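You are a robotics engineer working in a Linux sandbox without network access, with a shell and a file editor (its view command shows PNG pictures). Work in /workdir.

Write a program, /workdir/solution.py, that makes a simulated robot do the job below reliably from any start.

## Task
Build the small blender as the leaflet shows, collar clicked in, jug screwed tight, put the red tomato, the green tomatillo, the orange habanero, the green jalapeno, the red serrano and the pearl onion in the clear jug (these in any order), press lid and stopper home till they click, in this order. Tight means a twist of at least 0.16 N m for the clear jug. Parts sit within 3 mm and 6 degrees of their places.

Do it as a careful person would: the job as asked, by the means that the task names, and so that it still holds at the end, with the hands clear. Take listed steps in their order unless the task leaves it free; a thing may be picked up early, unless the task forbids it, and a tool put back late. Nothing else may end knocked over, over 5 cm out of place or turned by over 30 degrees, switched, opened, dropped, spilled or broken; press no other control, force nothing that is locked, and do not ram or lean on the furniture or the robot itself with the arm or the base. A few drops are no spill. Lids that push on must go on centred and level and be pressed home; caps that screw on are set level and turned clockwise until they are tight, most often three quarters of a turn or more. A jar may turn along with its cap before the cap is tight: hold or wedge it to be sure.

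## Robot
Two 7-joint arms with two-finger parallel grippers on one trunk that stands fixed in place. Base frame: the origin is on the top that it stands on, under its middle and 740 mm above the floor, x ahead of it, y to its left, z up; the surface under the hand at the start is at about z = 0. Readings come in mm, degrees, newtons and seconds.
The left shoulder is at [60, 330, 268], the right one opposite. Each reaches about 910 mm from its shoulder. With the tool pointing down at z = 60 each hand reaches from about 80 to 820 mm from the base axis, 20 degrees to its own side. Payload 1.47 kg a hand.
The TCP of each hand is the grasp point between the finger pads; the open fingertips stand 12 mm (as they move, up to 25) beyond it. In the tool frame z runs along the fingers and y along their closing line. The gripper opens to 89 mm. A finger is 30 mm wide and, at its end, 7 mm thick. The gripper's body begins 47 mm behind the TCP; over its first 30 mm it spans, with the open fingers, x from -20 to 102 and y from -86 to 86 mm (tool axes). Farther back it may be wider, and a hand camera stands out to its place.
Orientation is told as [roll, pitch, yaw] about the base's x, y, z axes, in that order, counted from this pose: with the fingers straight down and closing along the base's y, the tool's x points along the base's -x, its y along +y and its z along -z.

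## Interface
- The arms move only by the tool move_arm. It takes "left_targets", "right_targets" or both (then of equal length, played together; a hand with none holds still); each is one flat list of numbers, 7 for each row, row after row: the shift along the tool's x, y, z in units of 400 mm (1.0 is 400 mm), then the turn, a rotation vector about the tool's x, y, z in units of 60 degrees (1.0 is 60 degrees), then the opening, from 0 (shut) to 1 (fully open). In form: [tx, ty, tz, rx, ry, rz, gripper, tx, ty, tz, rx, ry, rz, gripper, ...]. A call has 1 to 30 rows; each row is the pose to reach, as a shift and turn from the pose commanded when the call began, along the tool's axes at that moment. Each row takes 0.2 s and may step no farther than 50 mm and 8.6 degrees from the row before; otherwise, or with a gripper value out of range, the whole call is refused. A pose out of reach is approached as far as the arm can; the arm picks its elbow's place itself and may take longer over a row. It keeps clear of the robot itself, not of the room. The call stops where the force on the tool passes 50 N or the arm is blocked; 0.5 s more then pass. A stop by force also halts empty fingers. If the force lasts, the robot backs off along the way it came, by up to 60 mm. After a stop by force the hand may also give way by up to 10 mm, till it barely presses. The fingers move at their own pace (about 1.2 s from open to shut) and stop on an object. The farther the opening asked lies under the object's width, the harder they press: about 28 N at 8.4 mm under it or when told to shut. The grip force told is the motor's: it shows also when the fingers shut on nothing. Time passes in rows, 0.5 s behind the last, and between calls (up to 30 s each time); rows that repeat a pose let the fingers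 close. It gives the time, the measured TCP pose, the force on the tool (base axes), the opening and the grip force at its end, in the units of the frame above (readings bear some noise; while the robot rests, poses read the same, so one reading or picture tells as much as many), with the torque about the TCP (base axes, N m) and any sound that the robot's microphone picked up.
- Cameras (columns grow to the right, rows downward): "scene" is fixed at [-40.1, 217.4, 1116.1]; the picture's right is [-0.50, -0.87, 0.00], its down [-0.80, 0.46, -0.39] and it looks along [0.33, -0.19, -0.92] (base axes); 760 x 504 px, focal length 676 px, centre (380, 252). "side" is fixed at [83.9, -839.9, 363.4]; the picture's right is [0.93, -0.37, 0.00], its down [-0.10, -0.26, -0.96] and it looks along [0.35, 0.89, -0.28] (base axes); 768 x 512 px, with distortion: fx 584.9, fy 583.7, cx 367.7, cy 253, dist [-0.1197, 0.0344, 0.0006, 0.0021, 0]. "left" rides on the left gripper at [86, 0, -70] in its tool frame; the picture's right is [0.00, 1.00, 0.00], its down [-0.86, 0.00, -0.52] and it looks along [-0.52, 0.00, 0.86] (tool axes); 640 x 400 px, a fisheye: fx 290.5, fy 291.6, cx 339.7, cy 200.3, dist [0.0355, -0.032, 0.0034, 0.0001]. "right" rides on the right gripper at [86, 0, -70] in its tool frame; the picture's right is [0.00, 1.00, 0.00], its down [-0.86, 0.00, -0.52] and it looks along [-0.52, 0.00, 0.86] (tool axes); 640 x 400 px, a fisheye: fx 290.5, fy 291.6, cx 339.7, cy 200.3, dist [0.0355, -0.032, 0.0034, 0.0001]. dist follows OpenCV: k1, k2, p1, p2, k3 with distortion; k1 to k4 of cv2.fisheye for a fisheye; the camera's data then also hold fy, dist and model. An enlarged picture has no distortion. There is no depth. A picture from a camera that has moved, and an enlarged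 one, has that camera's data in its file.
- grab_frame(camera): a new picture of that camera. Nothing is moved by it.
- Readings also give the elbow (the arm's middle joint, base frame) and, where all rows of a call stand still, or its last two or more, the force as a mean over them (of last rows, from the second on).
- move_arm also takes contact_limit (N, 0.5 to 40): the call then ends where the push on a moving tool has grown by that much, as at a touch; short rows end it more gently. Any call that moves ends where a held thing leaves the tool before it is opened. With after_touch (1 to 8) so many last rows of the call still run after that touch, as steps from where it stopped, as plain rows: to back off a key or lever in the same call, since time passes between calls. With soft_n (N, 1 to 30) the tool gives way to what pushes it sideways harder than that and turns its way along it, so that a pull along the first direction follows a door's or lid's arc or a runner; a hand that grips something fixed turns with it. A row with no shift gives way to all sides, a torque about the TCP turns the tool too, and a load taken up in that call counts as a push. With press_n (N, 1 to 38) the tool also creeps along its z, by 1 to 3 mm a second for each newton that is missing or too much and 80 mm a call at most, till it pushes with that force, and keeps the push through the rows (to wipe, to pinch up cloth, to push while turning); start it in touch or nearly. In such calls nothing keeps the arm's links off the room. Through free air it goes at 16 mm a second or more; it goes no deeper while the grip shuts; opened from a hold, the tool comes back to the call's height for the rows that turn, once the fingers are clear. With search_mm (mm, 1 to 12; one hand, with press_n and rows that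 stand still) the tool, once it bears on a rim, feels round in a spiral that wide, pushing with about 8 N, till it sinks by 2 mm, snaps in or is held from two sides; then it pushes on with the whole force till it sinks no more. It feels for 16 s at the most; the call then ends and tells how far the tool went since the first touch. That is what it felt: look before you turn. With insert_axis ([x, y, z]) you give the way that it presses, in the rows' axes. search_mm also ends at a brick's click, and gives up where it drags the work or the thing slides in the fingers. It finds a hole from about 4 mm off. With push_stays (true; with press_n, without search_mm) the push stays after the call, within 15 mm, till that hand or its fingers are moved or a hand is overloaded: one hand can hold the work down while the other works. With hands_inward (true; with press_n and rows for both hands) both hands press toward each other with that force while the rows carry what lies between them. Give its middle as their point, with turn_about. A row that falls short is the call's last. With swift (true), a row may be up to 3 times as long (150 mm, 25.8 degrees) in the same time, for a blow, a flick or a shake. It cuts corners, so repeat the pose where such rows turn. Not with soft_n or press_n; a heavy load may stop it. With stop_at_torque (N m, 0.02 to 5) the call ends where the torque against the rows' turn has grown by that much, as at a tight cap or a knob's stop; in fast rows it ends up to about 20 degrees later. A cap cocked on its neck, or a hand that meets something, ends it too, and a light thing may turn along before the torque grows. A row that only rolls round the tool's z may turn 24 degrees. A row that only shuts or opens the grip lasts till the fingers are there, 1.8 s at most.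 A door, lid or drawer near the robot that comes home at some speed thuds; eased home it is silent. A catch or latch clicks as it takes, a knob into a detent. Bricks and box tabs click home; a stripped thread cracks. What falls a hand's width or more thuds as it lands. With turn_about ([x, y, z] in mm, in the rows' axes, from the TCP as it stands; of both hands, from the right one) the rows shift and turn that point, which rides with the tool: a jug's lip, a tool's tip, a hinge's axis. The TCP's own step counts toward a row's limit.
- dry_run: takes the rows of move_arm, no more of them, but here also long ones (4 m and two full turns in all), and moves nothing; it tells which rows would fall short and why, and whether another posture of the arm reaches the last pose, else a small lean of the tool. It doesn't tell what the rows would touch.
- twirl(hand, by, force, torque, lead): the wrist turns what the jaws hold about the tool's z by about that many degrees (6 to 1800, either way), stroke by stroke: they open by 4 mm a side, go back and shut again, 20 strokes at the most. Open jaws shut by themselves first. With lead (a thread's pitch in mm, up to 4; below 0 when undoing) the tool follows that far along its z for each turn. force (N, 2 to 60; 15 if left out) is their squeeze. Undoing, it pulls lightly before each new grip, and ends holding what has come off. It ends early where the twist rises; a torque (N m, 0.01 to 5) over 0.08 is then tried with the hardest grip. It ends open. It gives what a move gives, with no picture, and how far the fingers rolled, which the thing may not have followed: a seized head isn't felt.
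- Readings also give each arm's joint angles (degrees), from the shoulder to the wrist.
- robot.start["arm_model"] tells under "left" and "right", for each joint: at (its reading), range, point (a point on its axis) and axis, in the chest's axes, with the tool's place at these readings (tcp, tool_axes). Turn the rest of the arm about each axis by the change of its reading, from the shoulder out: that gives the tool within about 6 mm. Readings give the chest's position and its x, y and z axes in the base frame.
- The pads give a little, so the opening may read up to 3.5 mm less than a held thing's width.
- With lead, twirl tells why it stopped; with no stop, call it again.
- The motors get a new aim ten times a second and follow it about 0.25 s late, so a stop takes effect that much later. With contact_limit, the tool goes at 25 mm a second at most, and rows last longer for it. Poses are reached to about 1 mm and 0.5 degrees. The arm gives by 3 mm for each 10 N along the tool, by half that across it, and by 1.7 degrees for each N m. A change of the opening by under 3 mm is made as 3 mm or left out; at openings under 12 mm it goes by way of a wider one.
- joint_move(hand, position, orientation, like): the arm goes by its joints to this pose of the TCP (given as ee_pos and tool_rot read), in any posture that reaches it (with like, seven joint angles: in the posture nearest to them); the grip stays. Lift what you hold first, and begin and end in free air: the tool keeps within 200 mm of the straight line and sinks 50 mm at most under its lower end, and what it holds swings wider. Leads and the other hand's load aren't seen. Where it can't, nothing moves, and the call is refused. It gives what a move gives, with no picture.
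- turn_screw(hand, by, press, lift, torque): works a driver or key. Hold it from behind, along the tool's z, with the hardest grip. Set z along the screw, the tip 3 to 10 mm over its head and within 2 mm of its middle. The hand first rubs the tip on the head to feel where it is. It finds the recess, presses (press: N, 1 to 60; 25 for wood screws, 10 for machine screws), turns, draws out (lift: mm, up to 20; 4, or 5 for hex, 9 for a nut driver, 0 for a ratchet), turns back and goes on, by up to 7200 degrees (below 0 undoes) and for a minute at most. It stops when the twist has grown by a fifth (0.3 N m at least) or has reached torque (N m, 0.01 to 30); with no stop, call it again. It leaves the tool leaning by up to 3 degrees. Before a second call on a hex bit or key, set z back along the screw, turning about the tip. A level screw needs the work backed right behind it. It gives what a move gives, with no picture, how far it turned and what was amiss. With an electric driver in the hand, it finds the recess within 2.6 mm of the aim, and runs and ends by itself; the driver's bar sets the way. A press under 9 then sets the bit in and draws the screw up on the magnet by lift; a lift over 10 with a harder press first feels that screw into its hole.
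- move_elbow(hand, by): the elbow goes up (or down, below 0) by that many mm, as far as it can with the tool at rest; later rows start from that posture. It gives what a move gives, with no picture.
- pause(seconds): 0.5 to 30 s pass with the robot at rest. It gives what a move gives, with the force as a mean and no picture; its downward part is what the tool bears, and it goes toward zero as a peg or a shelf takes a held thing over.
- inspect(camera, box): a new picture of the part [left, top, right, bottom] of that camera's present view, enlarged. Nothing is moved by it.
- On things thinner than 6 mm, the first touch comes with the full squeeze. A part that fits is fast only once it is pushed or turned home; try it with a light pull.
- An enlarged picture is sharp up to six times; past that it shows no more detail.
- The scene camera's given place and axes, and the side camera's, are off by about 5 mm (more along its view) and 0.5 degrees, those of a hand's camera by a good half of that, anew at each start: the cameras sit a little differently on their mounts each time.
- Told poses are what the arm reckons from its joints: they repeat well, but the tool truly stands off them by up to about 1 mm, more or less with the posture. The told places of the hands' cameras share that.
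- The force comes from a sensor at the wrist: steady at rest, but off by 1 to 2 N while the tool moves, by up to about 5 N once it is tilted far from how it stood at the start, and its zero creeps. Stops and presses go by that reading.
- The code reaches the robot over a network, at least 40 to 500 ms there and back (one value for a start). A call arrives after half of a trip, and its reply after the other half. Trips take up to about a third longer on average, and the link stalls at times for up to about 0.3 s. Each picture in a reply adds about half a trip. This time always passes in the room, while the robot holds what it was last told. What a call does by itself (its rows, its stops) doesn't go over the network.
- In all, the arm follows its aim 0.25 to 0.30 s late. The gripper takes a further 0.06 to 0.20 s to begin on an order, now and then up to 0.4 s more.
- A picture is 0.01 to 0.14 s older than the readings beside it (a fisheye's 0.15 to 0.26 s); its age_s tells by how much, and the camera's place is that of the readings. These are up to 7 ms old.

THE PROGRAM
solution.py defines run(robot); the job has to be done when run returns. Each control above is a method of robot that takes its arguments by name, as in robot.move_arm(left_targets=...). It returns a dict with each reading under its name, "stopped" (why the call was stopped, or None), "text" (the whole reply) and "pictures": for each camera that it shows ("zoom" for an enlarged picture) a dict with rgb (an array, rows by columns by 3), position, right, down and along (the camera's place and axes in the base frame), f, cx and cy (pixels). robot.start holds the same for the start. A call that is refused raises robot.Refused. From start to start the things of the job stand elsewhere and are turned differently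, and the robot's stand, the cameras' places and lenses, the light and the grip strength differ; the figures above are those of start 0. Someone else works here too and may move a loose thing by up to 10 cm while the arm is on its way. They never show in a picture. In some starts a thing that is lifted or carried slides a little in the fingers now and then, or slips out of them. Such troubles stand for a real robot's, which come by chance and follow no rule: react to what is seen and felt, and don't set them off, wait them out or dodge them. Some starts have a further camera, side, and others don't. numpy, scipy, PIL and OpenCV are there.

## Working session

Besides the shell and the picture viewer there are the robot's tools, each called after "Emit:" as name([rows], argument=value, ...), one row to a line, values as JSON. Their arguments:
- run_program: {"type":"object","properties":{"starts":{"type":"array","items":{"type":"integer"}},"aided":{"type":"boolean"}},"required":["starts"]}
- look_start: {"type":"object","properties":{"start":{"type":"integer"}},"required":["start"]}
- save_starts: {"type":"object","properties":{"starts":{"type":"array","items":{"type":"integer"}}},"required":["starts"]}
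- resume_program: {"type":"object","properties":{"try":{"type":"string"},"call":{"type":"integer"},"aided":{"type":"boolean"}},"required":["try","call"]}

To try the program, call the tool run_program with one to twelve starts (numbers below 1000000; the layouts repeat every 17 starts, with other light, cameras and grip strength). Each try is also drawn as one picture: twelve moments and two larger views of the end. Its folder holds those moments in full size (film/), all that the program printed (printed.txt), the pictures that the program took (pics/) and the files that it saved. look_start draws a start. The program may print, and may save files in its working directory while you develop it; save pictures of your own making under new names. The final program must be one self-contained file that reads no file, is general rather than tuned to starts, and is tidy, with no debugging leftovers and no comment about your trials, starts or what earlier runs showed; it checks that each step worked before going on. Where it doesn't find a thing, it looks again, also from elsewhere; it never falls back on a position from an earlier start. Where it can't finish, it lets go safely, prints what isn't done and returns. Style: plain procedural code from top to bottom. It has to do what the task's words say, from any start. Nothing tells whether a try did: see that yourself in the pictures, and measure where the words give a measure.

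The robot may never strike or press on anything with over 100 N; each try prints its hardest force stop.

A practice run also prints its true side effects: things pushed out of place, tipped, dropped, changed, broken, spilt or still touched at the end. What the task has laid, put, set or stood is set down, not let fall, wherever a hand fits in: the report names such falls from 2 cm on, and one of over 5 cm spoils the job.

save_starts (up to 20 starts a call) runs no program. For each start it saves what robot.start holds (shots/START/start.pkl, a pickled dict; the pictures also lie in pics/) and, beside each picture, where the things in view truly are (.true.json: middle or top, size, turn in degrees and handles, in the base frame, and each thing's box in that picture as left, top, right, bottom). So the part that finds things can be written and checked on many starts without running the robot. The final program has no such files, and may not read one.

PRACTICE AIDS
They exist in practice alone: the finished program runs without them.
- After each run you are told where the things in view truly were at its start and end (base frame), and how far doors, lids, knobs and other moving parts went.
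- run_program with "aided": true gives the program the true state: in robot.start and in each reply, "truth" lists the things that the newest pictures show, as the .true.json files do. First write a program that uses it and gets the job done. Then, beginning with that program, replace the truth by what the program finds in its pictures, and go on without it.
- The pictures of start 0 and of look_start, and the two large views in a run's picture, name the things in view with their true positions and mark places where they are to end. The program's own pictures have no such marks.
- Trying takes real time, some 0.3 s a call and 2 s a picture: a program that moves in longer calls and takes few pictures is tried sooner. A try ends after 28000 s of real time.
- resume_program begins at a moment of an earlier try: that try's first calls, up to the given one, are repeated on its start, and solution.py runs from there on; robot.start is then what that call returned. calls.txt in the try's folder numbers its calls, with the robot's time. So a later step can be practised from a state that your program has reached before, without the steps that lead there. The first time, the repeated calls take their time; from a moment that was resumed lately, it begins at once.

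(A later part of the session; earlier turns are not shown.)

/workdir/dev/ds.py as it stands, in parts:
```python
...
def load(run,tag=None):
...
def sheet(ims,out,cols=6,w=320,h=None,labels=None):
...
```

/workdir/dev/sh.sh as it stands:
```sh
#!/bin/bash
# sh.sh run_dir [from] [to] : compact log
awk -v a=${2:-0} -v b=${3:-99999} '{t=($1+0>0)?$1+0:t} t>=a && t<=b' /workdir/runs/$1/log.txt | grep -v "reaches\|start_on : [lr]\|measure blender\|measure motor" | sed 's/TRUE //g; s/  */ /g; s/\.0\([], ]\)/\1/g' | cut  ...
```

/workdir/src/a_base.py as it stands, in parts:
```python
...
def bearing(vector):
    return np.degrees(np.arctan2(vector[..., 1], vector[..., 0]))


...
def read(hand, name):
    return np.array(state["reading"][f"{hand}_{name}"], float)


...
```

View /workdir/my/m1.png

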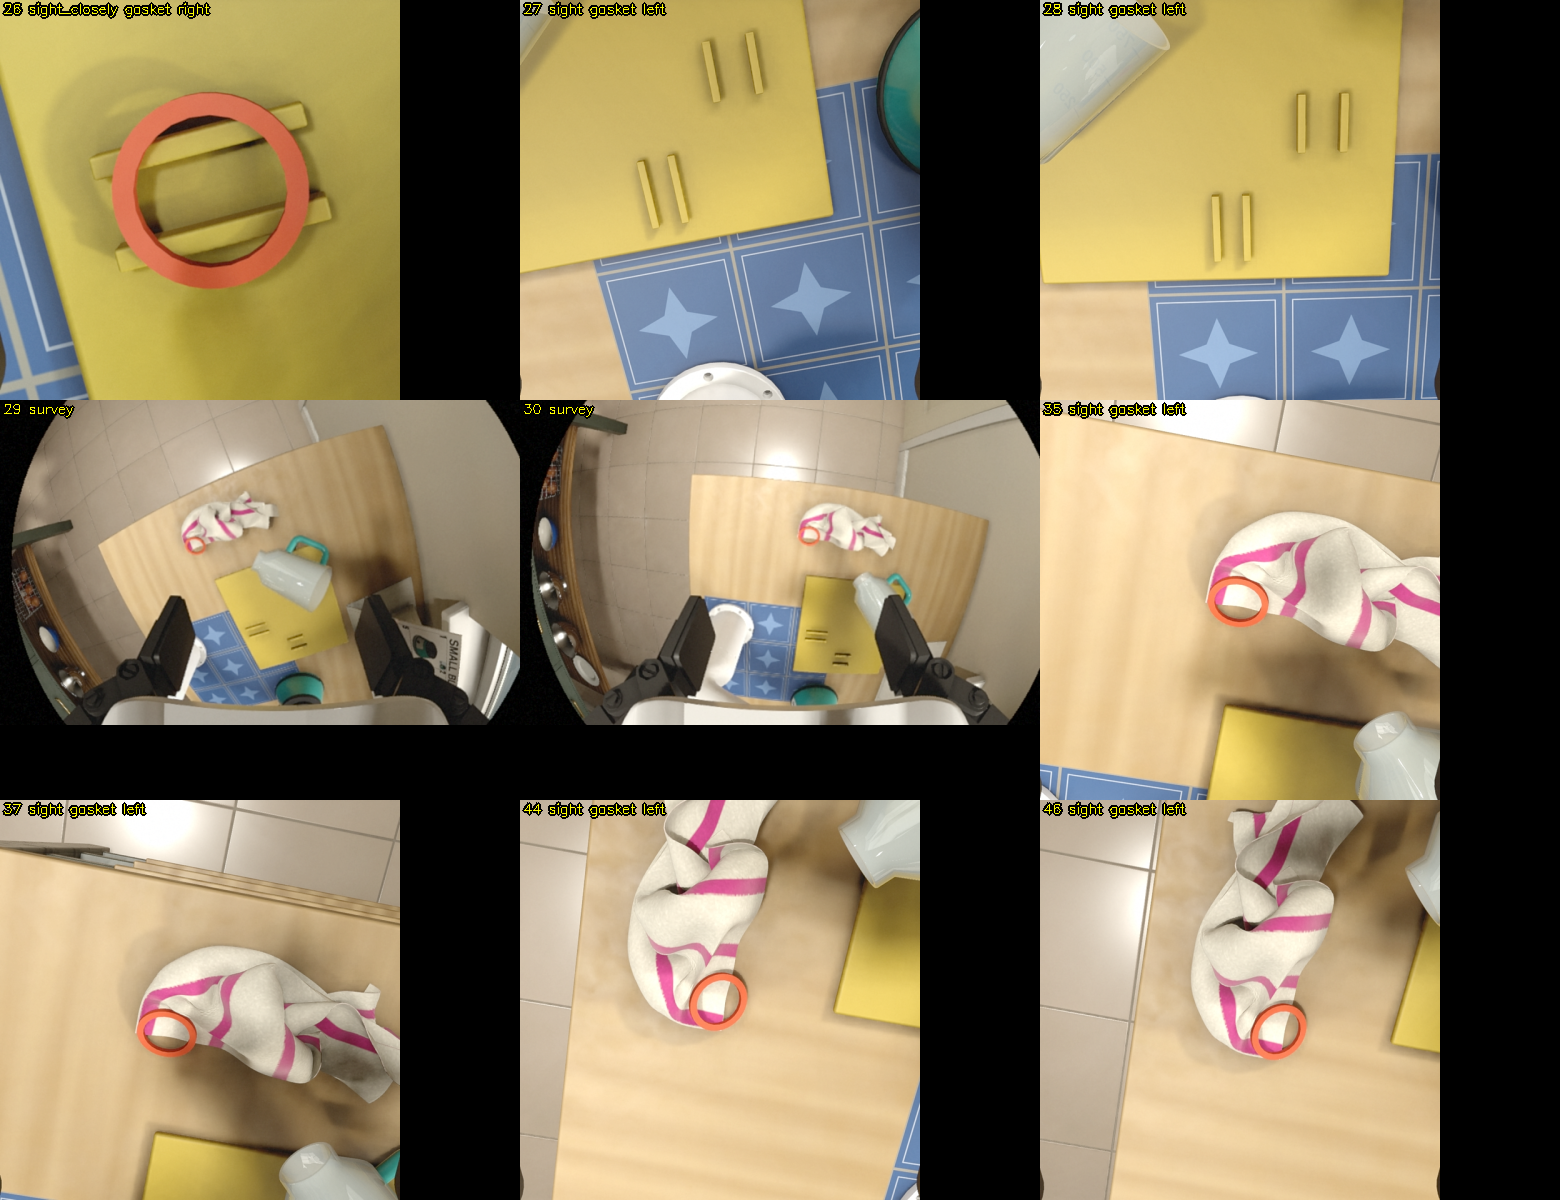

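```bash
cd /workdir; for r in runs/043_start*; do echo "== $r $(tail -1 $r/log.txt | cut -c1-80)"; grep -E "BACKOFF|NO WAY|NO TRAVEL|SLID|TIGHTEN|bring.*False|lower.*False|catch_thread.*False|take.*False|find_blender|tamp|feel_in|stroke" $r/log.txt | sed 's/TRUE //g; s/  */ /g; s/\.0\([], ]\)/\1/g' | cut -c1-150; done
```

```text
== runs/043_start0    357         sight gasket left: #46 False err [0.  1.4 7. ] tilt 0.0/157
BACKOFF 237.3 gasket [290.3 281.3 400. ] 0 22.4 gasket [288, 329, 247] yaw -93 tilt 5 z [243, 252]
== runs/043_start1   1121 fit_stopper : done TRUE stopper [401.0, -173.0, 276.0] yaw -50.0 tilt 0 z
 364 tamp_gasket : gasket [403, -173, 103] yaw -124 tilt 3 z [99, 106]
 422 travel left: NO TRAVEL
 519 stroke right: False
 565 stroke right: True
== runs/043_start13   1007 fit_stopper : done TRUE stopper [320.0, 38.0, 276.0] yaw -11.0 tilt 0 z [
 115 take collar left: False w=0 f=22.7 collar [360, 327, 18] yaw -37 tilt 0 z [8, 28]
BACKOFF 114.7 collar [309.3 409.9 41.7] 0 22.7 collar [360, 327, 18] yaw -37 tilt 0 z [8, 28]
 329 tamp_gasket : gasket [322, 34, 102] yaw -127 tilt 2 z [99, 105]
 464 stroke right: False
 510 stroke right: True
 722 squeeze_gently left: TIGHTEN 24.5 -> 25.2 f 4.7
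 912 feel_in lid right: True took 7s by [ 1.7 -0.2 -6.9] lid [320, 38, 261] yaw 49 tilt 0 z [247, 275]
== runs/043_start14   1243 fit_stopper : done TRUE stopper [415.0, 63.0, 276.0] yaw 104.0 tilt 0 z [
 354 tamp_gasket : gasket [416, 61, 103] yaw -127 tilt 3 z [99, 107]
 514 stroke right: False
 569 stroke right: True
== runs/043_start15    975 fit_stopper : done TRUE stopper [385.0, 180.0, 276.0] yaw 1.0 tilt 0 z [2
 401 stroke right: False
 445 stroke right: True
 952 feel_in stopper left: True took 7s by [-0.1 0.4 -4.4] stopper [386, 180, 280] yaw 4 tilt 1 z [267, 292]
== runs/043_start16   1168 fit_stopper : done TRUE stopper [290.0, -219.0, 276.0] yaw -41.0 tilt 0 z
 336 tamp_gasket : gasket [290, -221, 103] yaw -85 tilt 2 z [100, 106]
 421 feel_in jug right: True took 2s by [-1.2 -1.2 -3.4] jug [313, -223, 184] yaw -9 tilt 0 z [109, 259]
 498 stroke left: False
 564 stroke left: True
== runs/043_start2   1086 fit_stopper : done TRUE stopper [323.0, -124.0, 276.0] yaw 44.0 tilt 0 z 
 342 tamp_gasket : gasket [323, -123, 104] yaw -101 tilt 6 z [99, 109]
 483 stroke right: False
 537 stroke right: True
== runs/043_start3   1233 fit_stopper : done TRUE stopper [318.0, -241.0, 276.0] yaw 108.0 tilt 0 z
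 383 tamp_gasket : gasket [316, -242, 102] yaw -134 tilt 3 z [99, 106]
 551 stroke right: False
 609 stroke right: True
== runs/043_start4   1096 fit_stopper : done TRUE stopper [324.0, 81.0, 276.0] yaw 79.0 tilt 0 z [2
 338 tamp_gasket : gasket [325, 80, 104] yaw -118 tilt 7 z [98, 110]
 372 tamp_gasket : gasket [325, 80, 103] yaw -118 tilt 5 z [98, 108]
 419 travel right: NO TRAVEL
 517 stroke right: False
 565 stroke right: True
== runs/043_start5    318     start_on : NO WAY of 4
 318 start_on : NO WAY of 4
== runs/043_start7   1122 fit_stopper : done TRUE stopper [367.0, -158.0, 276.0] yaw 61.0 tilt 0 z 
 155 feel_in collar right: False took 22s by [ 2. -0.3 -1.5] collar [366, -159, 112] yaw 56 tilt 2 z [101, 124]
 155 lower collar right: False
 181 find_blender : left
 224 feel_in collar right: False took 22s by [ 3.8 2.7 -6.5] collar [367, -161, 108] yaw 60 tilt 8 z [91, 124]
 224 lower collar right: False
 248 find_blender : left
 291 feel_in collar right: True took 20s by [-1.8 -2. -7.3] collar [367, -161, 107] yaw -116 tilt 1 z [96, 117]
 470 tamp_gasket : gasket [368, -161, 103] yaw -86 tilt 2 z [100, 107]
 604 stroke right: False
 651 stroke right: True
== runs/043_start9   1043 fit_stopper : done TRUE stopper [301.0, -226.0, 276.0] yaw -143.0 tilt 0 
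 326 tamp_gasket : gasket [305, -230, 102] yaw -147 tilt 3 z [99, 106]
 476 stroke right: False
 530 stroke right: True
 574 bring tomato right: False
 585 find_blender : left
```

```bash
cd /workdir; W=200 dev/sh.sh 043_start7 0 310; echo; W=200 dev/sh.sh 043_start5 200 330
```

```text
 28 survey : coll:5,349 gask:1,775 haba:3,911 jala:2 jug:3,742 lid:2 moto:1,455 onio:2,1179 roto:1,681 serr:3,160 stop:3,131 toma:2 toma:2,170
 54 solve_mount : 0.18
 54 calibrate right: True err [0.15 0.11 0. ] tilt 0.0/0 yaw 1
 76 solve_mount : 0.13
 76 calibrate left: True err [ 0.58 -0.17 0. ] tilt 0.0/0 yaw 2
 85 measure jug: #14 sup 0.73 ctr-err [2.43 0.82 0.51] yaw -0 tilt 84.3/85
 89 measure collar: #15 sup 0.82 err [ 1.5 -0.75 -0.69] tilt 8.6/8 yaw 1
 102 measure collar: #16 sup 0.85 err [-0.17 -0.18 0.41] tilt 8.2/8 yaw -12
 113 touch right: False short [-0.28 0.09 -0.09] F [-0.1 0.1 0. ] 
 118 take collar right: True w=57.6 f=26.8 collar [211, 104, 139] yaw 91 tilt 8 z [125, 153]
 129 measure collar: #19 sup 0.79 err [-0.24 -0.5 -0.05] tilt 0.4/0 yaw -12
 129 bring collar right: True
 131 settle right: foot [ -0.12 0.07 106.24]
 133 touch right: True short [ 0.6 0.2 15.4] F [ 0. 0. -0.1] [ 0.48 0.27 102.64]collar [365, -159, 113] yaw 64 tilt 0 z [103, 123]
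 155 feel_in collar right: False took 22s by [ 2. -0.3 -1.5] collar [366, -159, 112] yaw 56 tilt 2 z [101, 124]
 155 lower collar right: False
 181 solve_mount : 0.10
 181 calibrate left: True err [ 0.45 0.02 -0. ] tilt 0.0/0 yaw 1
 181 find_blender : left
 198 measure collar: #26 sup 0.82 err [-0.65 0.07 -0.7 ] tilt 1.4/2 yaw 1
 198 bring collar right: True
 200 settle right: foot [ -0.07 -0.14 105.92]
 202 touch right: True short [-0.4 -0.1 15.8] F [-0.1 -0.3 0. ] [ -0.47 -0.24 102.72]collar [365, -163, 113] yaw 68 tilt 0 z [103, 123]
 224 feel_in collar right: False took 22s by [ 3.8 2.7 -6.5] collar [367, -161, 108] yaw 60 tilt 8 z [91, 124]
 224 lower collar right: False
 248 solve_mount : 0.10
 248 calibrate left: True err [ 0.8 -0.06 -0. ] tilt 0.0/0 yaw 0
 248 find_blender : left
 265 measure collar: #33 sup 0.71 err [ 0.34 1.02 -0.33] tilt 10.2/11 yaw 2
 265 bring collar right: True
 268 settle right: foot [ 0.1 -0.16 105.81]
 271 touch right: True short [ 0.4 0.2 15.8] F [ 0. 0.1 -0.1] [ 0.46 0.08 102.61]collar [368, -161, 113] yaw -107 tilt 0 z [103, 123]
 291 feel_in collar right: True took 20s by [-1.8 -2. -7.3] collar [367, -161, 107] yaw -116 tilt 1 z [96, 117]
 291 lower collar right: True
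 294 put_in collar: collar [367, -160, 103] yaw -116 tilt 0 z [93, 113]
 307 touch right: True short [0.52 0.33 2.42] F [-0.2 -0.1 0.2] 
 [move_arm t=315.7 stop=None reach=False heard=snap]

 202 touch right: False short [ 0.16 0.44 -0.31] F [0.6 0.1 0.4] 
 206 take rotor right: True w=12.8 f=27.9 rotor [273, 5, 152] yaw -134 tilt 2 z [132, 171]
 220 measure rotor: #24 sup 0.67 err [-0.39 0.17 -0.67] tilt 2.6/1
 220 bring rotor right: True
 228 settle right: foot [ 0.68 -0.37 103.73]
 232 touch right: True short [0.1 0.3 5.7] F [0.9 0.2 0. ] [ 0.78 -0.07 85.43]rotor [307, -248, 105] yaw -176 tilt 0 z [86, 123]
 232 lower rotor right: True
 234 put_in rotor: rotor [306, -248, 105] yaw -175 tilt 0 z [86, 123]
 240 fit_rotor : done rotor [306, -248, 105] yaw -175 tilt 0 z [86, 123]
 247 measure gasket: #25 sup 0.81 err [ 0.86 -1.06 -0.58] tilt 0.9/0
 259 measure gasket: #26 sup 0.91 err [ 0.32 -0.08 -0.1 ] tilt 0.5/0
 272 touch right: True short [ 0.3 -0.42 1.45] F [1. 0.3 0.2] 
 277 take gasket right: True w=4.4 f=26 gasket [235, 75, 143] yaw -75 tilt 0 z [141, 145]
 292 measure gasket: #29 sup 0.83 err [ 1.1 1.61 -0.31] tilt 13.2/13
 292 bring gasket right: True
 300 settle right: foot [ 0.61 0.07 123.14]
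 303 touch right: True short [0.1 0.2 7.2] F [ 1. -0.2 -0.5] [ 0.71 0.27 108.34]gasket [308, -247, 110] yaw -164 tilt 13 z [101, 120]
 303 lower gasket right: True
 306 put_in gasket: gasket [307, -248, 106] yaw -163 tilt 12 z [97, 115]
 318 measure gasket: #30 sup 0.64 err [-0.7 1.07 -0.68] tilt 10.2/12
 318 sight_gasket right: z 103.5 tilt 10.2 gasket [307, -248, 106] yaw -163 tilt 12 z [97, 115]
 318 start_on : NO WAY of 4
```

```bash
cd /workdir; grep -h -E "^BACKOFF" runs/03[2-9]_start*/log.txt runs/04*_start*/log.txt | sed 's/TRUE //g; s/  */ /g' | cut -c1-160 | head -60; for r in runs/043_start*; do echo "== $r"; grep -E "sight_hanging_jug|locate_foot|  before|sight_gasket" $r/log.txt | sed 's/TRUE //g; s/  */ /g; s/\.0\([], ]\)/\1/g' | cut -c1-200; done
```

```text
BACKOFF 144.9 collar [201.6 32.7 34.6] 0.0 22.7 collar [172.0, 72.0, 10.0] yaw -57.0 tilt 0 z [0.0, 20.0]
BACKOFF 965.4 collar [169.9 73.9 30.7] 56.7 25.4 collar [171.0, 73.0, 11.0] yaw -62.0 tilt 2 z [0.0, 22.0]
BACKOFF 451.3 jug [468.3 275.8 99.2] 9.3 27.7 jug [389.0, 250.0, 45.0] yaw 142.0 tilt 85 z [-43.0, 133.0]
BACKOFF 547.6 jug [397.4 156.9 88.4] 9.3 27.3 jug [455.0, 195.0, 44.0] yaw -75.0 tilt 85 z [-42.0, 131.0]
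BACKOFF 346.3 jug [344.5 184.2 141.2] 35.6 0.1 jug [436.0, 217.0, 45.0] yaw -83.0 tilt 85 z [-43.0, 133.0]
BACKOFF 1001.7 stopper [ 244.8 -284.4 44.9] 0.0 20.7 stopper [287.0, -234.0, 20.0] yaw 105.0 tilt 0 z [8.0, 32.0]
BACKOFF 397.5 gasket [202.2 134.1 43. ] 4.9 26.4 gasket [223.0, 129.0, 19.0] yaw -92.0 tilt 3 z [16.0, 23.0]
BACKOFF 557.2 gasket [203.5 134.1 43.1] 5.1 26.2 gasket [224.0, 130.0, 20.0] yaw -93.0 tilt 5 z [15.0, 25.0]
BACKOFF 834.0 jug [301.3 219.6 83.7] 8.9 27.4 jug [231.0, 279.0, 44.0] yaw 88.0 tilt 85 z [-49.0, 136.0]
BACKOFF 1469.7 lid [ 390.1 -590.7 45. ] 0.0 22.9 lid [306.0, -546.0, 22.0] yaw -10.0 tilt 0 z [8.0, 36.0]
BACKOFF 509.4 jug [348.9 217.4 105.3] 9.4 27.8 jug [330.0, 155.0, 45.0] yaw 160.0 tilt 84 z [-41.0, 131.0]
BACKOFF 626.7 jug [349.4 218.2 104.9] 9.4 27.8 jug [331.0, 155.0, 45.0] yaw 161.0 tilt 85 z [-41.0, 131.0]
BACKOFF 750.0 jug [348. 218.6 105.4] 9.4 28.4 jug [330.0, 157.0, 45.0] yaw 161.0 tilt 84 z [-41.0, 131.0]
BACKOFF 873.5 jug [355. 217.5 108.5] 9.4 28.0 jug [328.0, 158.0, 45.0] yaw 162.0 tilt 85 z [-40.0, 130.0]
BACKOFF 991.4 jug [344.8 221.8 105. ] 9.4 27.9 jug [328.0, 159.0, 45.0] yaw 163.0 tilt 85 z [-41.0, 131.0]
BACKOFF 361.8 rotor [273.8 5. 60.5] 12.8 27.2 rotor [273.0, 6.0, 27.0] yaw -135.0 tilt 2 z [8.0, 46.0]
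BACKOFF 511.4 rotor [272.8 5.7 59.9] 12.8 27.6 rotor [272.0, 6.0, 27.0] yaw -135.0 tilt 2 z [7.0, 46.0]
BACKOFF 658.9 rotor [271.6 6.1 59.5] 12.8 28.5 rotor [271.0, 7.0, 27.0] yaw -136.0 tilt 1 z [7.0, 46.0]
BACKOFF 809.7 rotor [271.6 6.9 59.7] 12.8 27.7 rotor [271.0, 8.0, 27.0] yaw -136.0 tilt 1 z [8.0, 45.0]
BACKOFF 956.0 rotor [273.7 6.6 59.3] 12.8 27.4 rotor [273.0, 7.0, 27.0] yaw -136.0 tilt 1 z [7.0, 46.0]
BACKOFF 520.0 jug [467.6 275.8 98.7] 9.3 27.9 jug [387.0, 250.0, 45.0] yaw 142.0 tilt 86 z [-42.0, 132.0]
BACKOFF 695.4 jug [468.7 273.2 98.9] 8.7 28.4 jug [387.0, 248.0, 46.0] yaw 141.0 tilt 85 z [-43.0, 135.0]
BACKOFF 1331.7 serrano [ 437.6 -579.1 399.4] 14.8 0.6 serrano [438.0, -579.0, 250.0] yaw 79.0 tilt 64 z [235.0, 264.0]
BACKOFF 334.8 collar [207.2 103.5 35.3] 58.0 27.1 collar [210.0, 103.0, 14.0] yaw 90.0 tilt 8 z [0.0, 28.0]
BACKOFF 718.6 jug [461.7 291.4 103.2] 8.6 28.0 jug [396.0, 294.0, 43.0] yaw 80.0 tilt 84 z [-49.0, 135.0]
BACKOFF 882.2 jug [456.9 244.9 108.2] 8.6 27.4 jug [397.0, 292.0, 43.0] yaw 78.0 tilt 83 z [-51.0, 137.0]
BACKOFF 268.1 gasket [311.7 -92.4 389.2] 0.0 20.8 gasket [228.0, 73.0, 373.0] yaw -73.0 tilt 0 z [371.0, 375.0]
BACKOFF 296.2 gasket [351.4 -61.9 36. ] 14.1 0.1 gasket [334.0, -70.0, 6.0] yaw 129.0 tilt 10 z [-2.0, 14.0]
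BACKOFF 432.5 gasket [351.9 -63.4 34.7] 4.8 26.7 gasket [334.0, -70.0, 8.0] yaw 131.0 tilt 12 z [0.0, 16.0]
BACKOFF 800.6 tomato [ 267.9 -439.8 45.9] 39.6 0.4 tomato [268.0, -441.0, 26.0] yaw 106.0 tilt 4 z [5.0, 46.0]
BACKOFF 905.1 tomatillo [ 239.6 -507.6 64.9] 40.3 1.0 tomatillo [239.0, -507.0, 23.0] yaw 106.0 tilt 4 z [6.0, 41.0]
BACKOFF 1060.7 habanero [ 333.2 -470.3 163.3] 24.8 0.1 habanero [341.0, -458.0, 21.0] yaw 142.0 tilt 79 z [-2.0, 44.0]
BACKOFF 181.1 tomato [ 247.8 -356.5 40.4] 34.7 23.3 tomato [246.0, -355.0, 26.0] yaw -126.0 tilt 8 z [4.0, 47.0]
BACKOFF 241.5 tomatillo [ 317.5 -330.4 40.5] 27.7 22.3 tomatillo [317.0, -330.0, 23.0] yaw -123.0 tilt 5 z [6.0, 41.0]
BACKOFF 298.2 onion [ 295. -267.6 40.3] 32.8 26.0 onion [291.0, -266.0, 24.0] yaw -164.0 tilt 0 z [8.0, 39.0]
BACKOFF 237.3 gasket [290.3 281.3 400. ] 0.0 22.4 gasket [288.0, 329.0, 247.0] yaw -93.0 tilt 5 z [243.0, 252.0]
BACKOFF 114.7 collar [309.3 409.9 41.7] 0.0 22.7 collar [360.0, 327.0, 18.0] yaw -37.0 tilt 0 z [8.0, 28.0]
== runs/043_start0
== runs/043_start1
 332 sight_gasket right: z 102.5 tilt 7.1 gasket [402, -173, 104] yaw -124 tilt 8 z [98, 111]
 368 sight_gasket left: z 100.3 tilt 2.2 gasket [403, -173, 103] yaw -124 tilt 3 z [99, 106]
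 before ctr-err [-1.67 -1.91 -1. ] yaw -2 tilt 0.3/2 foot [ -2.28 -0.47 130.19] motor err [ 0.3 0.11 -0. ] tilt 0.0/0 yaw 2 jug [379, -176, 206] yaw -166 tilt 2 z [128, 284]
 434 locate_foot : gap 0.01 moved [ 0.23 -0.31 -0.47]
 434 sight_hanging_jug right: True ctr-err [-0.38 0.38 -0.48] yaw 0 tilt 1.3/2 foot [ 0.28 3.78 130.26] motor err [ 0.3 0.11 -0. ] tilt 0.0/0 yaw 2 jug [379, -176, 205] yaw -166 tilt 2 z [128, 283]
== runs/043_start13
 301 sight_gasket right: z 103.1 tilt 9.7 gasket [322, 34, 105] yaw -128 tilt 10 z [98, 113]
 333 sight_gasket left: z 100.1 tilt 1.5 gasket [322, 34, 102] yaw -127 tilt 2 z [99, 105]
 before ctr-err [-2.6 -1.49 -0.61] yaw 3 tilt 0.3/3 foot [ 0.89 0.8 129.71] motor err [ 0.34 -0.84 0. ] tilt 0.0/0 yaw -1 jug [320, 59, 205] yaw 100 tilt 3 z [127, 284]
 381 locate_foot : gap 0.14 moved [-0.13 0.56 -1.01]
 381 sight_hanging_jug left: True ctr-err [-0.45 0.71 -0.62] yaw 2 tilt 2.6/2 foot [ 2.38 5.34 128.73] motor err [ 0.34 -0.84 0. ] tilt 0.0/0 yaw -1 jug [320, 58, 205] yaw 100 tilt 2 z [127, 283]
== runs/043_start14
 320 sight_gasket right: z 104.5 tilt 12.7 gasket [416, 61, 104] yaw -127 tilt 8 z [99, 110]
 358 sight_gasket left: z 100.4 tilt 3.3 gasket [416, 61, 103] yaw -127 tilt 3 z [99, 107]
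 before ctr-err [ 1.37 1.46 -0.33] yaw 0 tilt 0.4/2 foot [ 1.28 -0.7 129.87] motor err [1.52 0.59 0. ] tilt 0.0/0 yaw -1 jug [440, 64, 205] yaw 11 tilt 2 z [128, 282]
 423 locate_foot : gap 0.22 moved [-0.79 1.16 -1.28]
 423 sight_hanging_jug left: True ctr-err [ 1.99 0.96 -0.54] yaw 1 tilt 1.3/1 foot [ 3.14 -1.27 129.3 ] motor err [1.52 0.59 0. ] tilt 0.0/0 yaw -1 jug [440, 64, 205] yaw 11 tilt 1 z [129, 282]
== runs/043_start15
 270 sight_gasket left: z 101.1 tilt 4.3 gasket [388, 181, 103] yaw -89 tilt 5 z [99, 108]
 before ctr-err [-0.57 1. -0.5 ] yaw -2 tilt 0.1/2 foot [ 0.45 0.08 129.84] motor err [-0.23 -0.42 -0. ] tilt 0.0/0 yaw 0 jug [376, 199, 205] yaw 123 tilt 2 z [127, 283]
 329 locate_foot : gap 0.21 moved [-0.67 0.71 -0.91]
 329 sight_hanging_jug left: True ctr-err [-0.9 1.02 -0.75] yaw 1 tilt 2.2/2 foot [ 3.53 0.38 129.4 ] motor err [-0.23 -0.42 -0. ] tilt 0.0/0 yaw 0 jug [376, 200, 204] yaw 123 tilt 2 z [126, 282]
== runs/043_start16
 307 sight_gasket left: z 103.8 tilt 11.5 gasket [290, -221, 106] yaw -84 tilt 11 z [97, 114]
 340 sight_gasket right: z 100.9 tilt 2 gasket [290, -221, 103] yaw -85 tilt 2 z [100, 106]
 before ctr-err [-1.02 2.17 -2.72] yaw -0 tilt 0.4/2 foot [ 0.57 -1.84 129.49] motor err [-0.25 0.52 0. ] tilt 0.0/0 yaw 1 jug [315, -227, 207] yaw -9 tilt 2 z [130, 285]
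 407 locate_foot : gap 0.02 moved [-0.66 -0.66 -0.9 ]
 407 sight_hanging_jug right: True ctr-err [ 0.21 -0.33 -1.15] yaw -0 tilt 2.0/2 foot [ 4.17 -3.96 131.4 ] motor err [-0.25 0.52 0. ] tilt 0.0/0 yaw 1 jug [315, -227, 208] yaw -9 tilt 2 z [130, 285]
== runs/043_start2
 313 sight_gasket right: z 104.1 tilt 11.1 gasket [323, -123, 106] yaw -102 tilt 11 z [98, 113]
 346 sight_gasket left: z 101.3 tilt 4.3 gasket [323, -123, 104] yaw -101 tilt 6 z [99, 109]
 before ctr-err [3.07 1.16 0.02] yaw -4 tilt 0.3/2 foot [ 0.87 -1.31 131.2 ] motor err [ 0.34 -0.36 0. ] tilt 0.0/0 yaw 0 jug [341, -136, 206] yaw -21 tilt 2 z [128, 283]
 402 locate_foot : gap 0.10 moved [-2.61 -2.72 -1.2 ]
 402 sight_hanging_jug left: True ctr-err [ 0.58 -1.57 -0.88] yaw -2 tilt 1.9/2 foot [ -4.64 -4.55 130.13] motor err [ 0.34 -0.36 0. ] tilt 0.0/0 yaw 0 jug [341, -136, 205] yaw -21 tilt 2 z [128, 283]
== runs/043_start3
 346 sight_gasket left: z 103.4 tilt 10 gasket [316, -243, 105] yaw -134 tilt 10 z [99, 111]
 387 sight_gasket right: z 100.4 tilt 2.6 gasket [316, -242, 102] yaw -134 tilt 3 z [99, 106]
 before ctr-err [1.49 1.64 0.99] yaw -2 tilt 0.1/2 foot [ -0.41 -0.44 130.27] motor err [ 0. 0.14 -0. ] tilt 0.0/0 yaw -1 jug [320, -267, 204] yaw -76 tilt 2 z [126, 282]
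 457 locate_foot : gap 0.00 moved [ 0.57 0.79 -1.07]
 457 sight_hanging_jug left: True ctr-err [ 0.56 -1.08 -1.16] yaw 0 tilt 2.3/2 foot [ -5.04 -0.97 128.82] motor err [ 0. 0.14 -0. ] tilt 0.0/0 yaw -1 jug [320, -266, 204] yaw -76 tilt 2 z [126, 282]
== runs/043_start4
 304 sight_gasket right: z 103.5 tilt 11.3 gasket [325, 81, 106] yaw -118 tilt 11 z [98, 113]
 342 sight_gasket left: z 103.2 tilt 7.9 gasket [325, 80, 104] yaw -118 tilt 7 z [98, 110]
 376 sight_gasket left: z 100.6 tilt 3.9 gasket [325, 80, 103] yaw -118 tilt 5 z [98, 108]
 before ctr-err [ 3. -0.09 -0.96] yaw -1 tilt 0.1/1 foot [ -0.33 -0.17 129.31] motor err [-0.26 -0.55 -0. ] tilt 0.0/0 yaw 0 jug [337, 64, 205] yaw -43 tilt 1 z [128, 282]
 434 locate_foot : gap 0.31 moved [-0.61 0.77 -1.07]
 434 sight_hanging_jug left: True ctr-err [ 0.19 -1.43 -0.89] yaw -1 tilt 1.3/1 foot [ -1.48 -2.96 128.95] motor err [-0.26 -0.55 -0. ] tilt 0.0/0 yaw 0 jug [338, 64, 205] yaw -43 tilt 1 z [129, 282]
== runs/043_start5
 318 sight_gasket right: z 103.5 tilt 10.2 gasket [307, -248, 106] yaw -163 tilt 12 z [97, 115]
== runs/043_start7
 443 sight_gasket right: z 104.4 tilt 11.2 gasket [368, -161, 108] yaw -87 tilt 16 z [96, 119]
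 474 sight_gasket left: z 100.5 tilt 1.5 gasket [368, -161, 103] yaw -86 tilt 2 z [100, 107]
 before ctr-err [-2.71 -0.72 0.61] yaw 1 tilt 0.2/2 foot [ -0.34 0.71 128.91] motor err [ 0.5 -0.75 -0. ] tilt 0.0/0 yaw 1 jug [369, -136, 203] yaw 92 tilt 2 z [126, 281]
 524 locate_foot : gap 0.10 moved [-0.58 -0.19 -1.85]
 524 sight_hanging_jug left: True ctr-err [-0.59 1.19 -1.36] yaw 1 tilt 1.7/2 foot [ 1.24 3.74 127.31] motor err [ 0.5 -0.75 -0. ] tilt 0.0/0 yaw 1 jug [369, -137, 204] yaw 92 tilt 2 z [127, 281]
== runs/043_start9
 301 sight_gasket left: z 102.8 tilt 8.6 gasket [305, -230, 104] yaw -148 tilt 8 z [98, 110]
 330 sight_gasket right: z 100.1 tilt 1.9 gasket [305, -230, 102] yaw -147 tilt 3 z [99, 106]
 before ctr-err [-0.13 2.76 -1.92] yaw -1 tilt 0.1/2 foot [ 0.8 -0.24 129.35] motor err [0.12 0.09 0. ] tilt 0.0/0 yaw 2 jug [328, -225, 206] yaw 18 tilt 2 z [129, 283]
 395 locate_foot : gap 0.24 moved [-1.26 -1.09 -1.37]
 395 sight_hanging_jug right: True ctr-err [ 0.26 0.01 -0.76] yaw -0 tilt 1.9/2 foot [ 3.61 -2.99 129.84] motor err [0.12 0.09 0. ] tilt 0.0/0 yaw 2 jug [328, -225, 206] yaw 18 tilt 2 z [129, 284]
```

```bash
cd /workdir; grep -E "motor" runs/043_start7/log.txt | head -40 | cut -c1-160; grep -E "orbit" runs/043_start7/log.txt | head -3; cat > dev/t30.py <<'E'
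exec(open('/workdir/dev/ds.py').read())
V=[v for v in load('/workdir/runs/043_start7') if v['no'] in (15,16,18,19,25,26,32,33,13)]
print([(v['no'],v['tag']) for v in V]); print(V[0].keys())
for v in V: print(v['no'],{k:(v['raw'][k]['yaw'],v['raw'][k]['tilt']) for k in ('motor','collar') if k in v.get('raw',{})}, bearing(v['things']['motor'][:3,0]))
sheet([(255*(v['rgb']/255.)**0.6) for v in V],'m1.png',3,520,400,[f"{v['no']} {v['tag']}" for v in V])
E
python3 dev/t30.py
```

```text
    38     measure motor: #7 sup 0.78 err [-2.11 -0.99 -5.33] tilt 0.0/0 yaw -49
    46   measure motor: #8 sup 0.92 err [-0.82  2.98 -3.79] tilt 0.1/0 yaw -49
    50   measure motor: #9 sup 0.88 err [-2.84  0.97 -3.67] tilt 0.0/0 yaw -49
    54   measure motor: #10 sup 0.89 err [-1.89 -2.23 -3.95] tilt 0.1/0 yaw -49
    54   measure motor: #10 sup 0.92 err [ 0.07  0.07 -0.04] tilt 0.0/0 yaw -49
    54   measure motor: #10 sup 0.88 err [0.15 0.31 0.06] tilt 0.0/0 yaw -49
    54   measure motor: #10 sup 0.89 err [ 0.17  0.01 -0.2 ] tilt 0.1/0 yaw -49
    69   measure motor: #11 sup 0.91 err [-0.13  0.47 -0.47] tilt 0.2/0 yaw -49
    73   measure motor: #12 sup 0.93 err [-0.09 -0.15 -0.71] tilt 0.2/0 yaw -49
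    76   measure motor: #13 sup 0.93 err [ 0.2  -0.71 -0.94] tilt 0.1/0 yaw -49
    76   measure motor: #13 sup 0.91 err [0.34 0.01 0.22] tilt 0.2/0 yaw -49
    76   measure motor: #13 sup 0.93 err [0.54 0.02 0.01] tilt 0.2/0 yaw -49
    76   measure motor: #13 sup 0.93 err [ 0.37 -0.07 -0.22] tilt 0.1/0 yaw -49
   173         measure motor: #21 sup 0.90 err [0.02 0.24 0.08] tilt 0.2/0 yaw -55
   177         measure motor: #22 sup 0.94 err [ 0.13 -0.05  0.09] tilt 0.2/0 yaw -55
   181         measure motor: #23 sup 0.93 err [ 0.38 -0.08 -0.26] tilt 0.1/0 yaw -55
   181         measure motor: #23 sup 0.90 err [0.29 0.18 0.13] tilt 0.2/0 yaw -55
   181         measure motor: #23 sup 0.94 err [0.31 0.15 0.12] tilt 0.2/0 yaw -55
   181         measure motor: #23 sup 0.93 err [ 0.29  0.17 -0.22] tilt 0.1/0 yaw -55
   241         measure motor: #28 sup 0.91 err [ 0.79 -0.09  0.07] tilt 0.2/0 yaw -63
   245         measure motor: #29 sup 0.92 err [ 0.7   0.26 -0.15] tilt 0.2/0 yaw -63
   248         measure motor: #30 sup 0.91 err [0.72 0.24 0.04] tilt 0.1/0 yaw -63
   248         measure motor: #30 sup 0.91 err [0.65 0.03 0.05] tilt 0.2/0 yaw -63
   248         measure motor: #30 sup 0.92 err [ 0.54  0.18 -0.12] tilt 0.2/0 yaw -63
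   248         measure motor: #30 sup 0.91 err [0.71 0.06 0.07] tilt 0.2/0 yaw -63
   before ctr-err [-2.71 -0.72  0.61] yaw 1 tilt 0.2/2 foot [ -0.34   0.71 128.91] motor err [ 0.5  -0.75 -0.  ] tilt 0.0/0 yaw 1 TRUE jug [369.0, -136.0, 203.0
   524       sight_hanging_jug left: True ctr-err [-0.59  1.19 -1.36] yaw 1 tilt 1.7/2 foot [  1.24   3.74 127.31] motor err [ 0.5  -0.75 -0.  ] tilt 0.0/0 yaw 
   536         orbit left: -20 tw 0.07 F [-0.1  0.6  0.1] z 255.8 rel 190 m -118.0 [364.0, -158.0] foot 109.0 tilt 0
   538         orbit left: -20 tw 0.03 F [-2.3  0.8 -0. ] z 255.6 rel 170 m -118.0 [364.0, -158.0] foot 108.0 tilt 0
   541         orbit left: -20 tw 0.08 F [ 0.3  3.1 -0.7] z 255.1 rel 150 m -118.0 [364.0, -158.0] foot 108.0 tilt 0
[(13, 'calibrate left'), (15, 'sight collar left'), (16, 'sight_closely collar right'), (18, 'sight_blender right'), (19, 'sight_load right'), (25, 'sight_blender right'), (26, 'sight_load right'), (32, 'sight_blender right'), (33, 'sight_load right')]
dict_keys(['position', 'right', 'down', 'along', 'f', 'cx', 'cy', 'age_s', 'rgb', 'hand', 'tool', 'camera', 'width', 'load', 'tag', 'true', 'raw', 'mount', 'no', 'things', 't', 'run', 'start'])
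13 {'motor': (-131.0, 0), 'collar': (91.0, 8)} 50.00000000000001
15 {'motor': (-131.0, 0), 'collar': (91.0, 8)} 51.0
16 {'motor': (-131.0, 0), 'collar': (91.0, 8)} 51.0
18 {'motor': (-131.0, 0), 'collar': (63.0, 0)} 51.0
19 {'motor': (-131.0, 0), 'collar': (63.0, 0)} 51.0
25 {'motor': (-125.0, 0), 'collar': (68.0, 2)} 56.0
26 {'motor': (-125.0, 0), 'collar': (68.0, 2)} 56.0
32 {'motor': (-117.0, 0), 'collar': (-107.0, 11)} 63.0
33 {'motor': (-117.0, 0), 'collar': (-107.0, 11)} 63.0
```

View /workdir/my/m1.png

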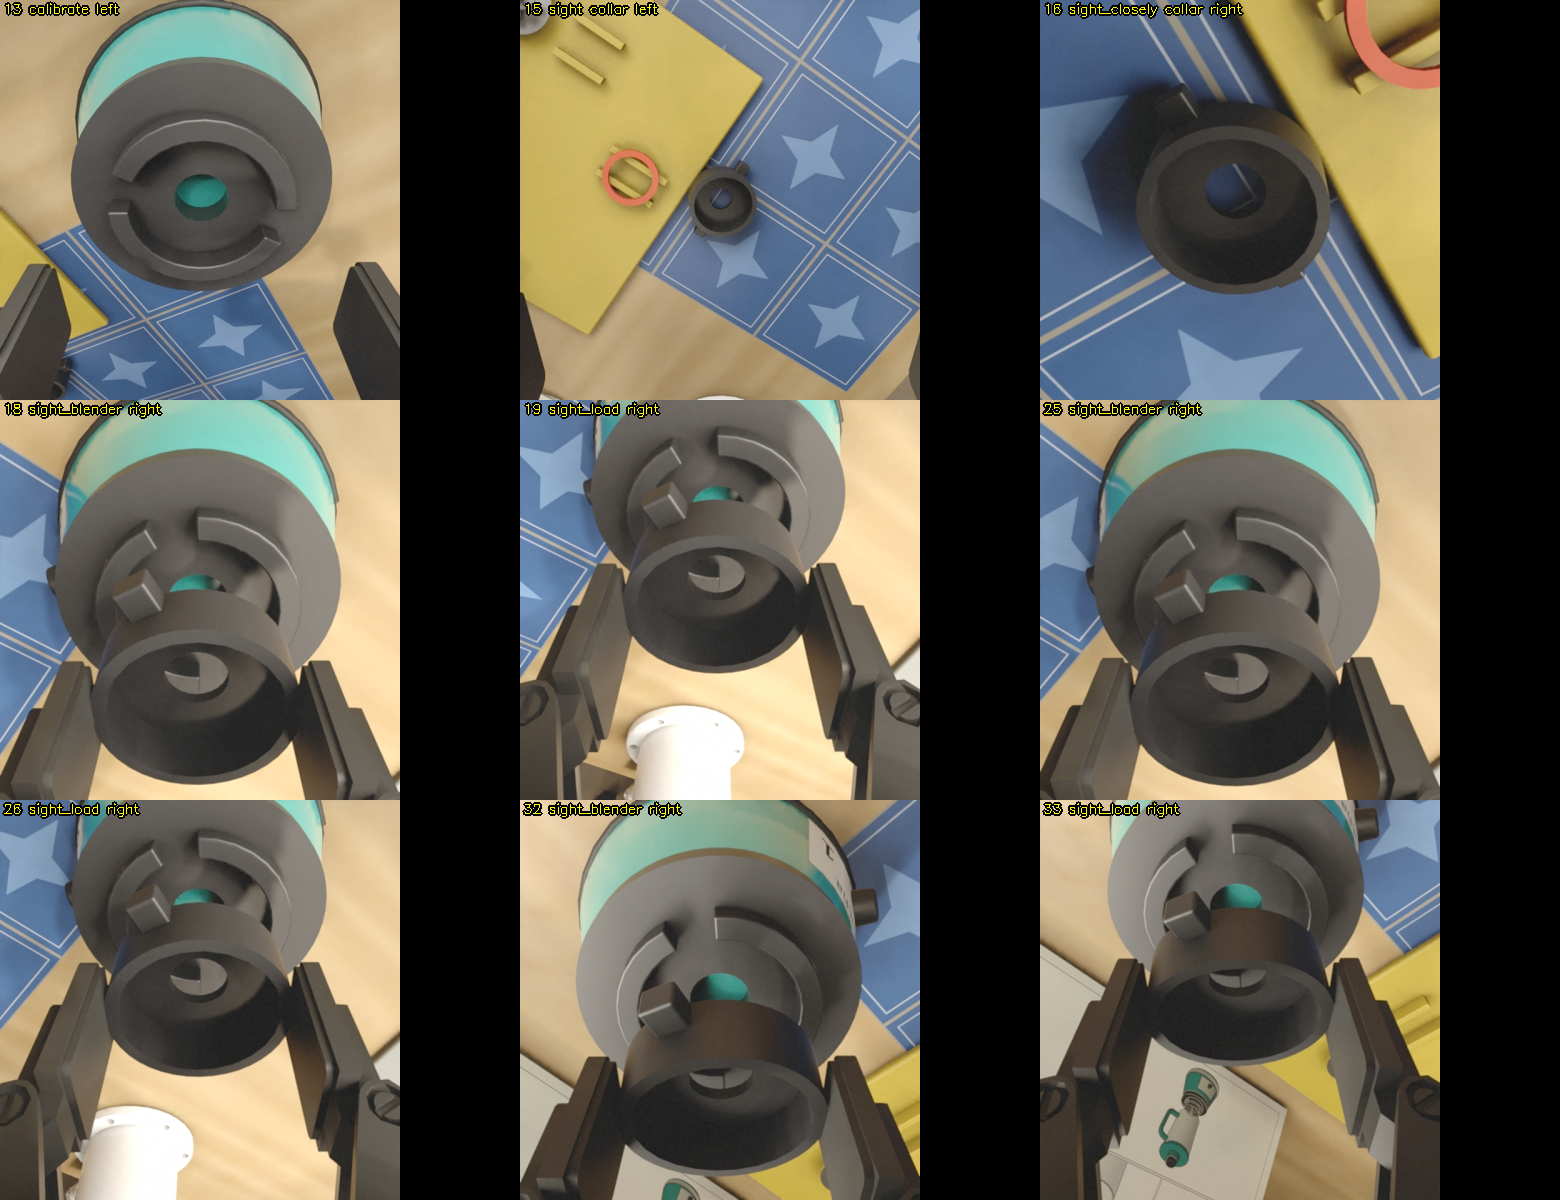

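```bash
cd /workdir; for r in runs/03[5-9]_start* runs/04*_start*; do [ -f $r/log.txt ] && echo "$r $(grep -E "measure collar" $r/log.txt | sed -E 's/.*#([0-9]+) sup ([0-9.]+).*yaw (-?[0-9]+)/#\1:\3/' | tr '\n' ' ')"; done; ls runs | tr '\n' ' '; du -sh runs; df -h /workdir | tail -1
```

```text
runs/036_start1 #15:-1 #16:-1 #17:1 #18:-16 #21:-16 #28:18 #35:-12 #42:21 
runs/036_start4 #15:-1 #16:-1 #19:-1 
runs/036_start6 #15:-1 #16:-0 #19:0 
runs/036_start9 #15:0 #16:-1 #19:-1 
runs/037_start4 
runs/038_start4 
runs/039_start0 #15:0 #16:-0 #17:-0 #18:-0 #19:-0 #20:0 
runs/039_start1 #15:-0 #16:-1 #19:-1 
runs/039_start10 #15:-1 #16:1 #19:1 
runs/039_start11 #17:1 #18:1 #21:0 
runs/039_start12 #15:0 #16:-0 #19:-0 
runs/039_start14 #15:-0 #16:-0 #17:-0 #18:-1 #19:-1 #20:-0 
runs/039_start2 #15:-1 #16:-1 #19:-1 
runs/039_start3 #15:-1 #16:-1 #19:-1 
runs/039_start5 #16:1 #17:-0 #20:-0 
runs/039_start6 #15:-1 #16:-0 #19:0 
runs/039_start7 #15:1 #16:-21 #19:-22 #26:2 #33:-21 #34:0 #35:0 #38:-0 
runs/039_start8 #15:1 #16:-1 #19:-1 
runs/040_start0 #1:-0 
runs/041_start0 
runs/042_start6 
runs/043_start0 #15:0 #16:1 #19:1 
runs/043_start1 #15:-1 #16:1 #19:2 
runs/043_start13 #15:-1 #16:-1 #17:0 #18:1 #21:1 
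runs/043_start14 #15:-1 #16:1 #19:-2 
runs/043_start15 #15:1 #16:1 #19:1 
runs/043_start16 #15:1 #16:-1 #19:-1 
runs/043_start2 #15:-1 #16:-2 #19:-2 
runs/043_start3 #15:0 #16:0 #19:0 
runs/043_start4 #15:-1 #16:0 #19:0 
runs/043_start5 #15:-1 #16:-0 #19:0 
runs/043_start7 #15:1 #16:-12 #19:-12 #26:1 #33:2 
runs/043_start9 #15:-0 #16:-0 #19:0 
002_start16 003_start1 004_start1 005_start1 006_start1 007_start1 008_start1 009_start1 010_start1 011_start1 012_start1 013_start1 014_start1 015_start1 016_start1 017_start1 018_start1 019_start1 020_start1 021_start1 022_start1 023_start1 024_start1 025_start1 026_start1 027_start1 028_start1 029_start1 030_start1 031_start1 032_start0 033_start3 033_start5 033_start6 033_start9 034_start1 034_start10 034_start11 034_start12 034_start13 034_start14 034_start15 034_start16 034_start2 034_start4 034_start7 034_start8 035_start1 035_start4 036_start1 036_start4 036_start6 036_start9 037_start4 038_start4 039_start0 039_start1 039_start10 039_start11 039_start12 039_start14 039_start2 039_start3 039_start5 039_start6 039_start7 039_start8 040_start0 041_start0 042_start6 043_start0 043_start1 043_start13 043_start14 043_start15 043_start16 043_start2 043_start3 043_start4 043_start5 043_start7 043_start9 3.0G	runs
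/dev/vda        252G  4.6G   77G   6% /
```

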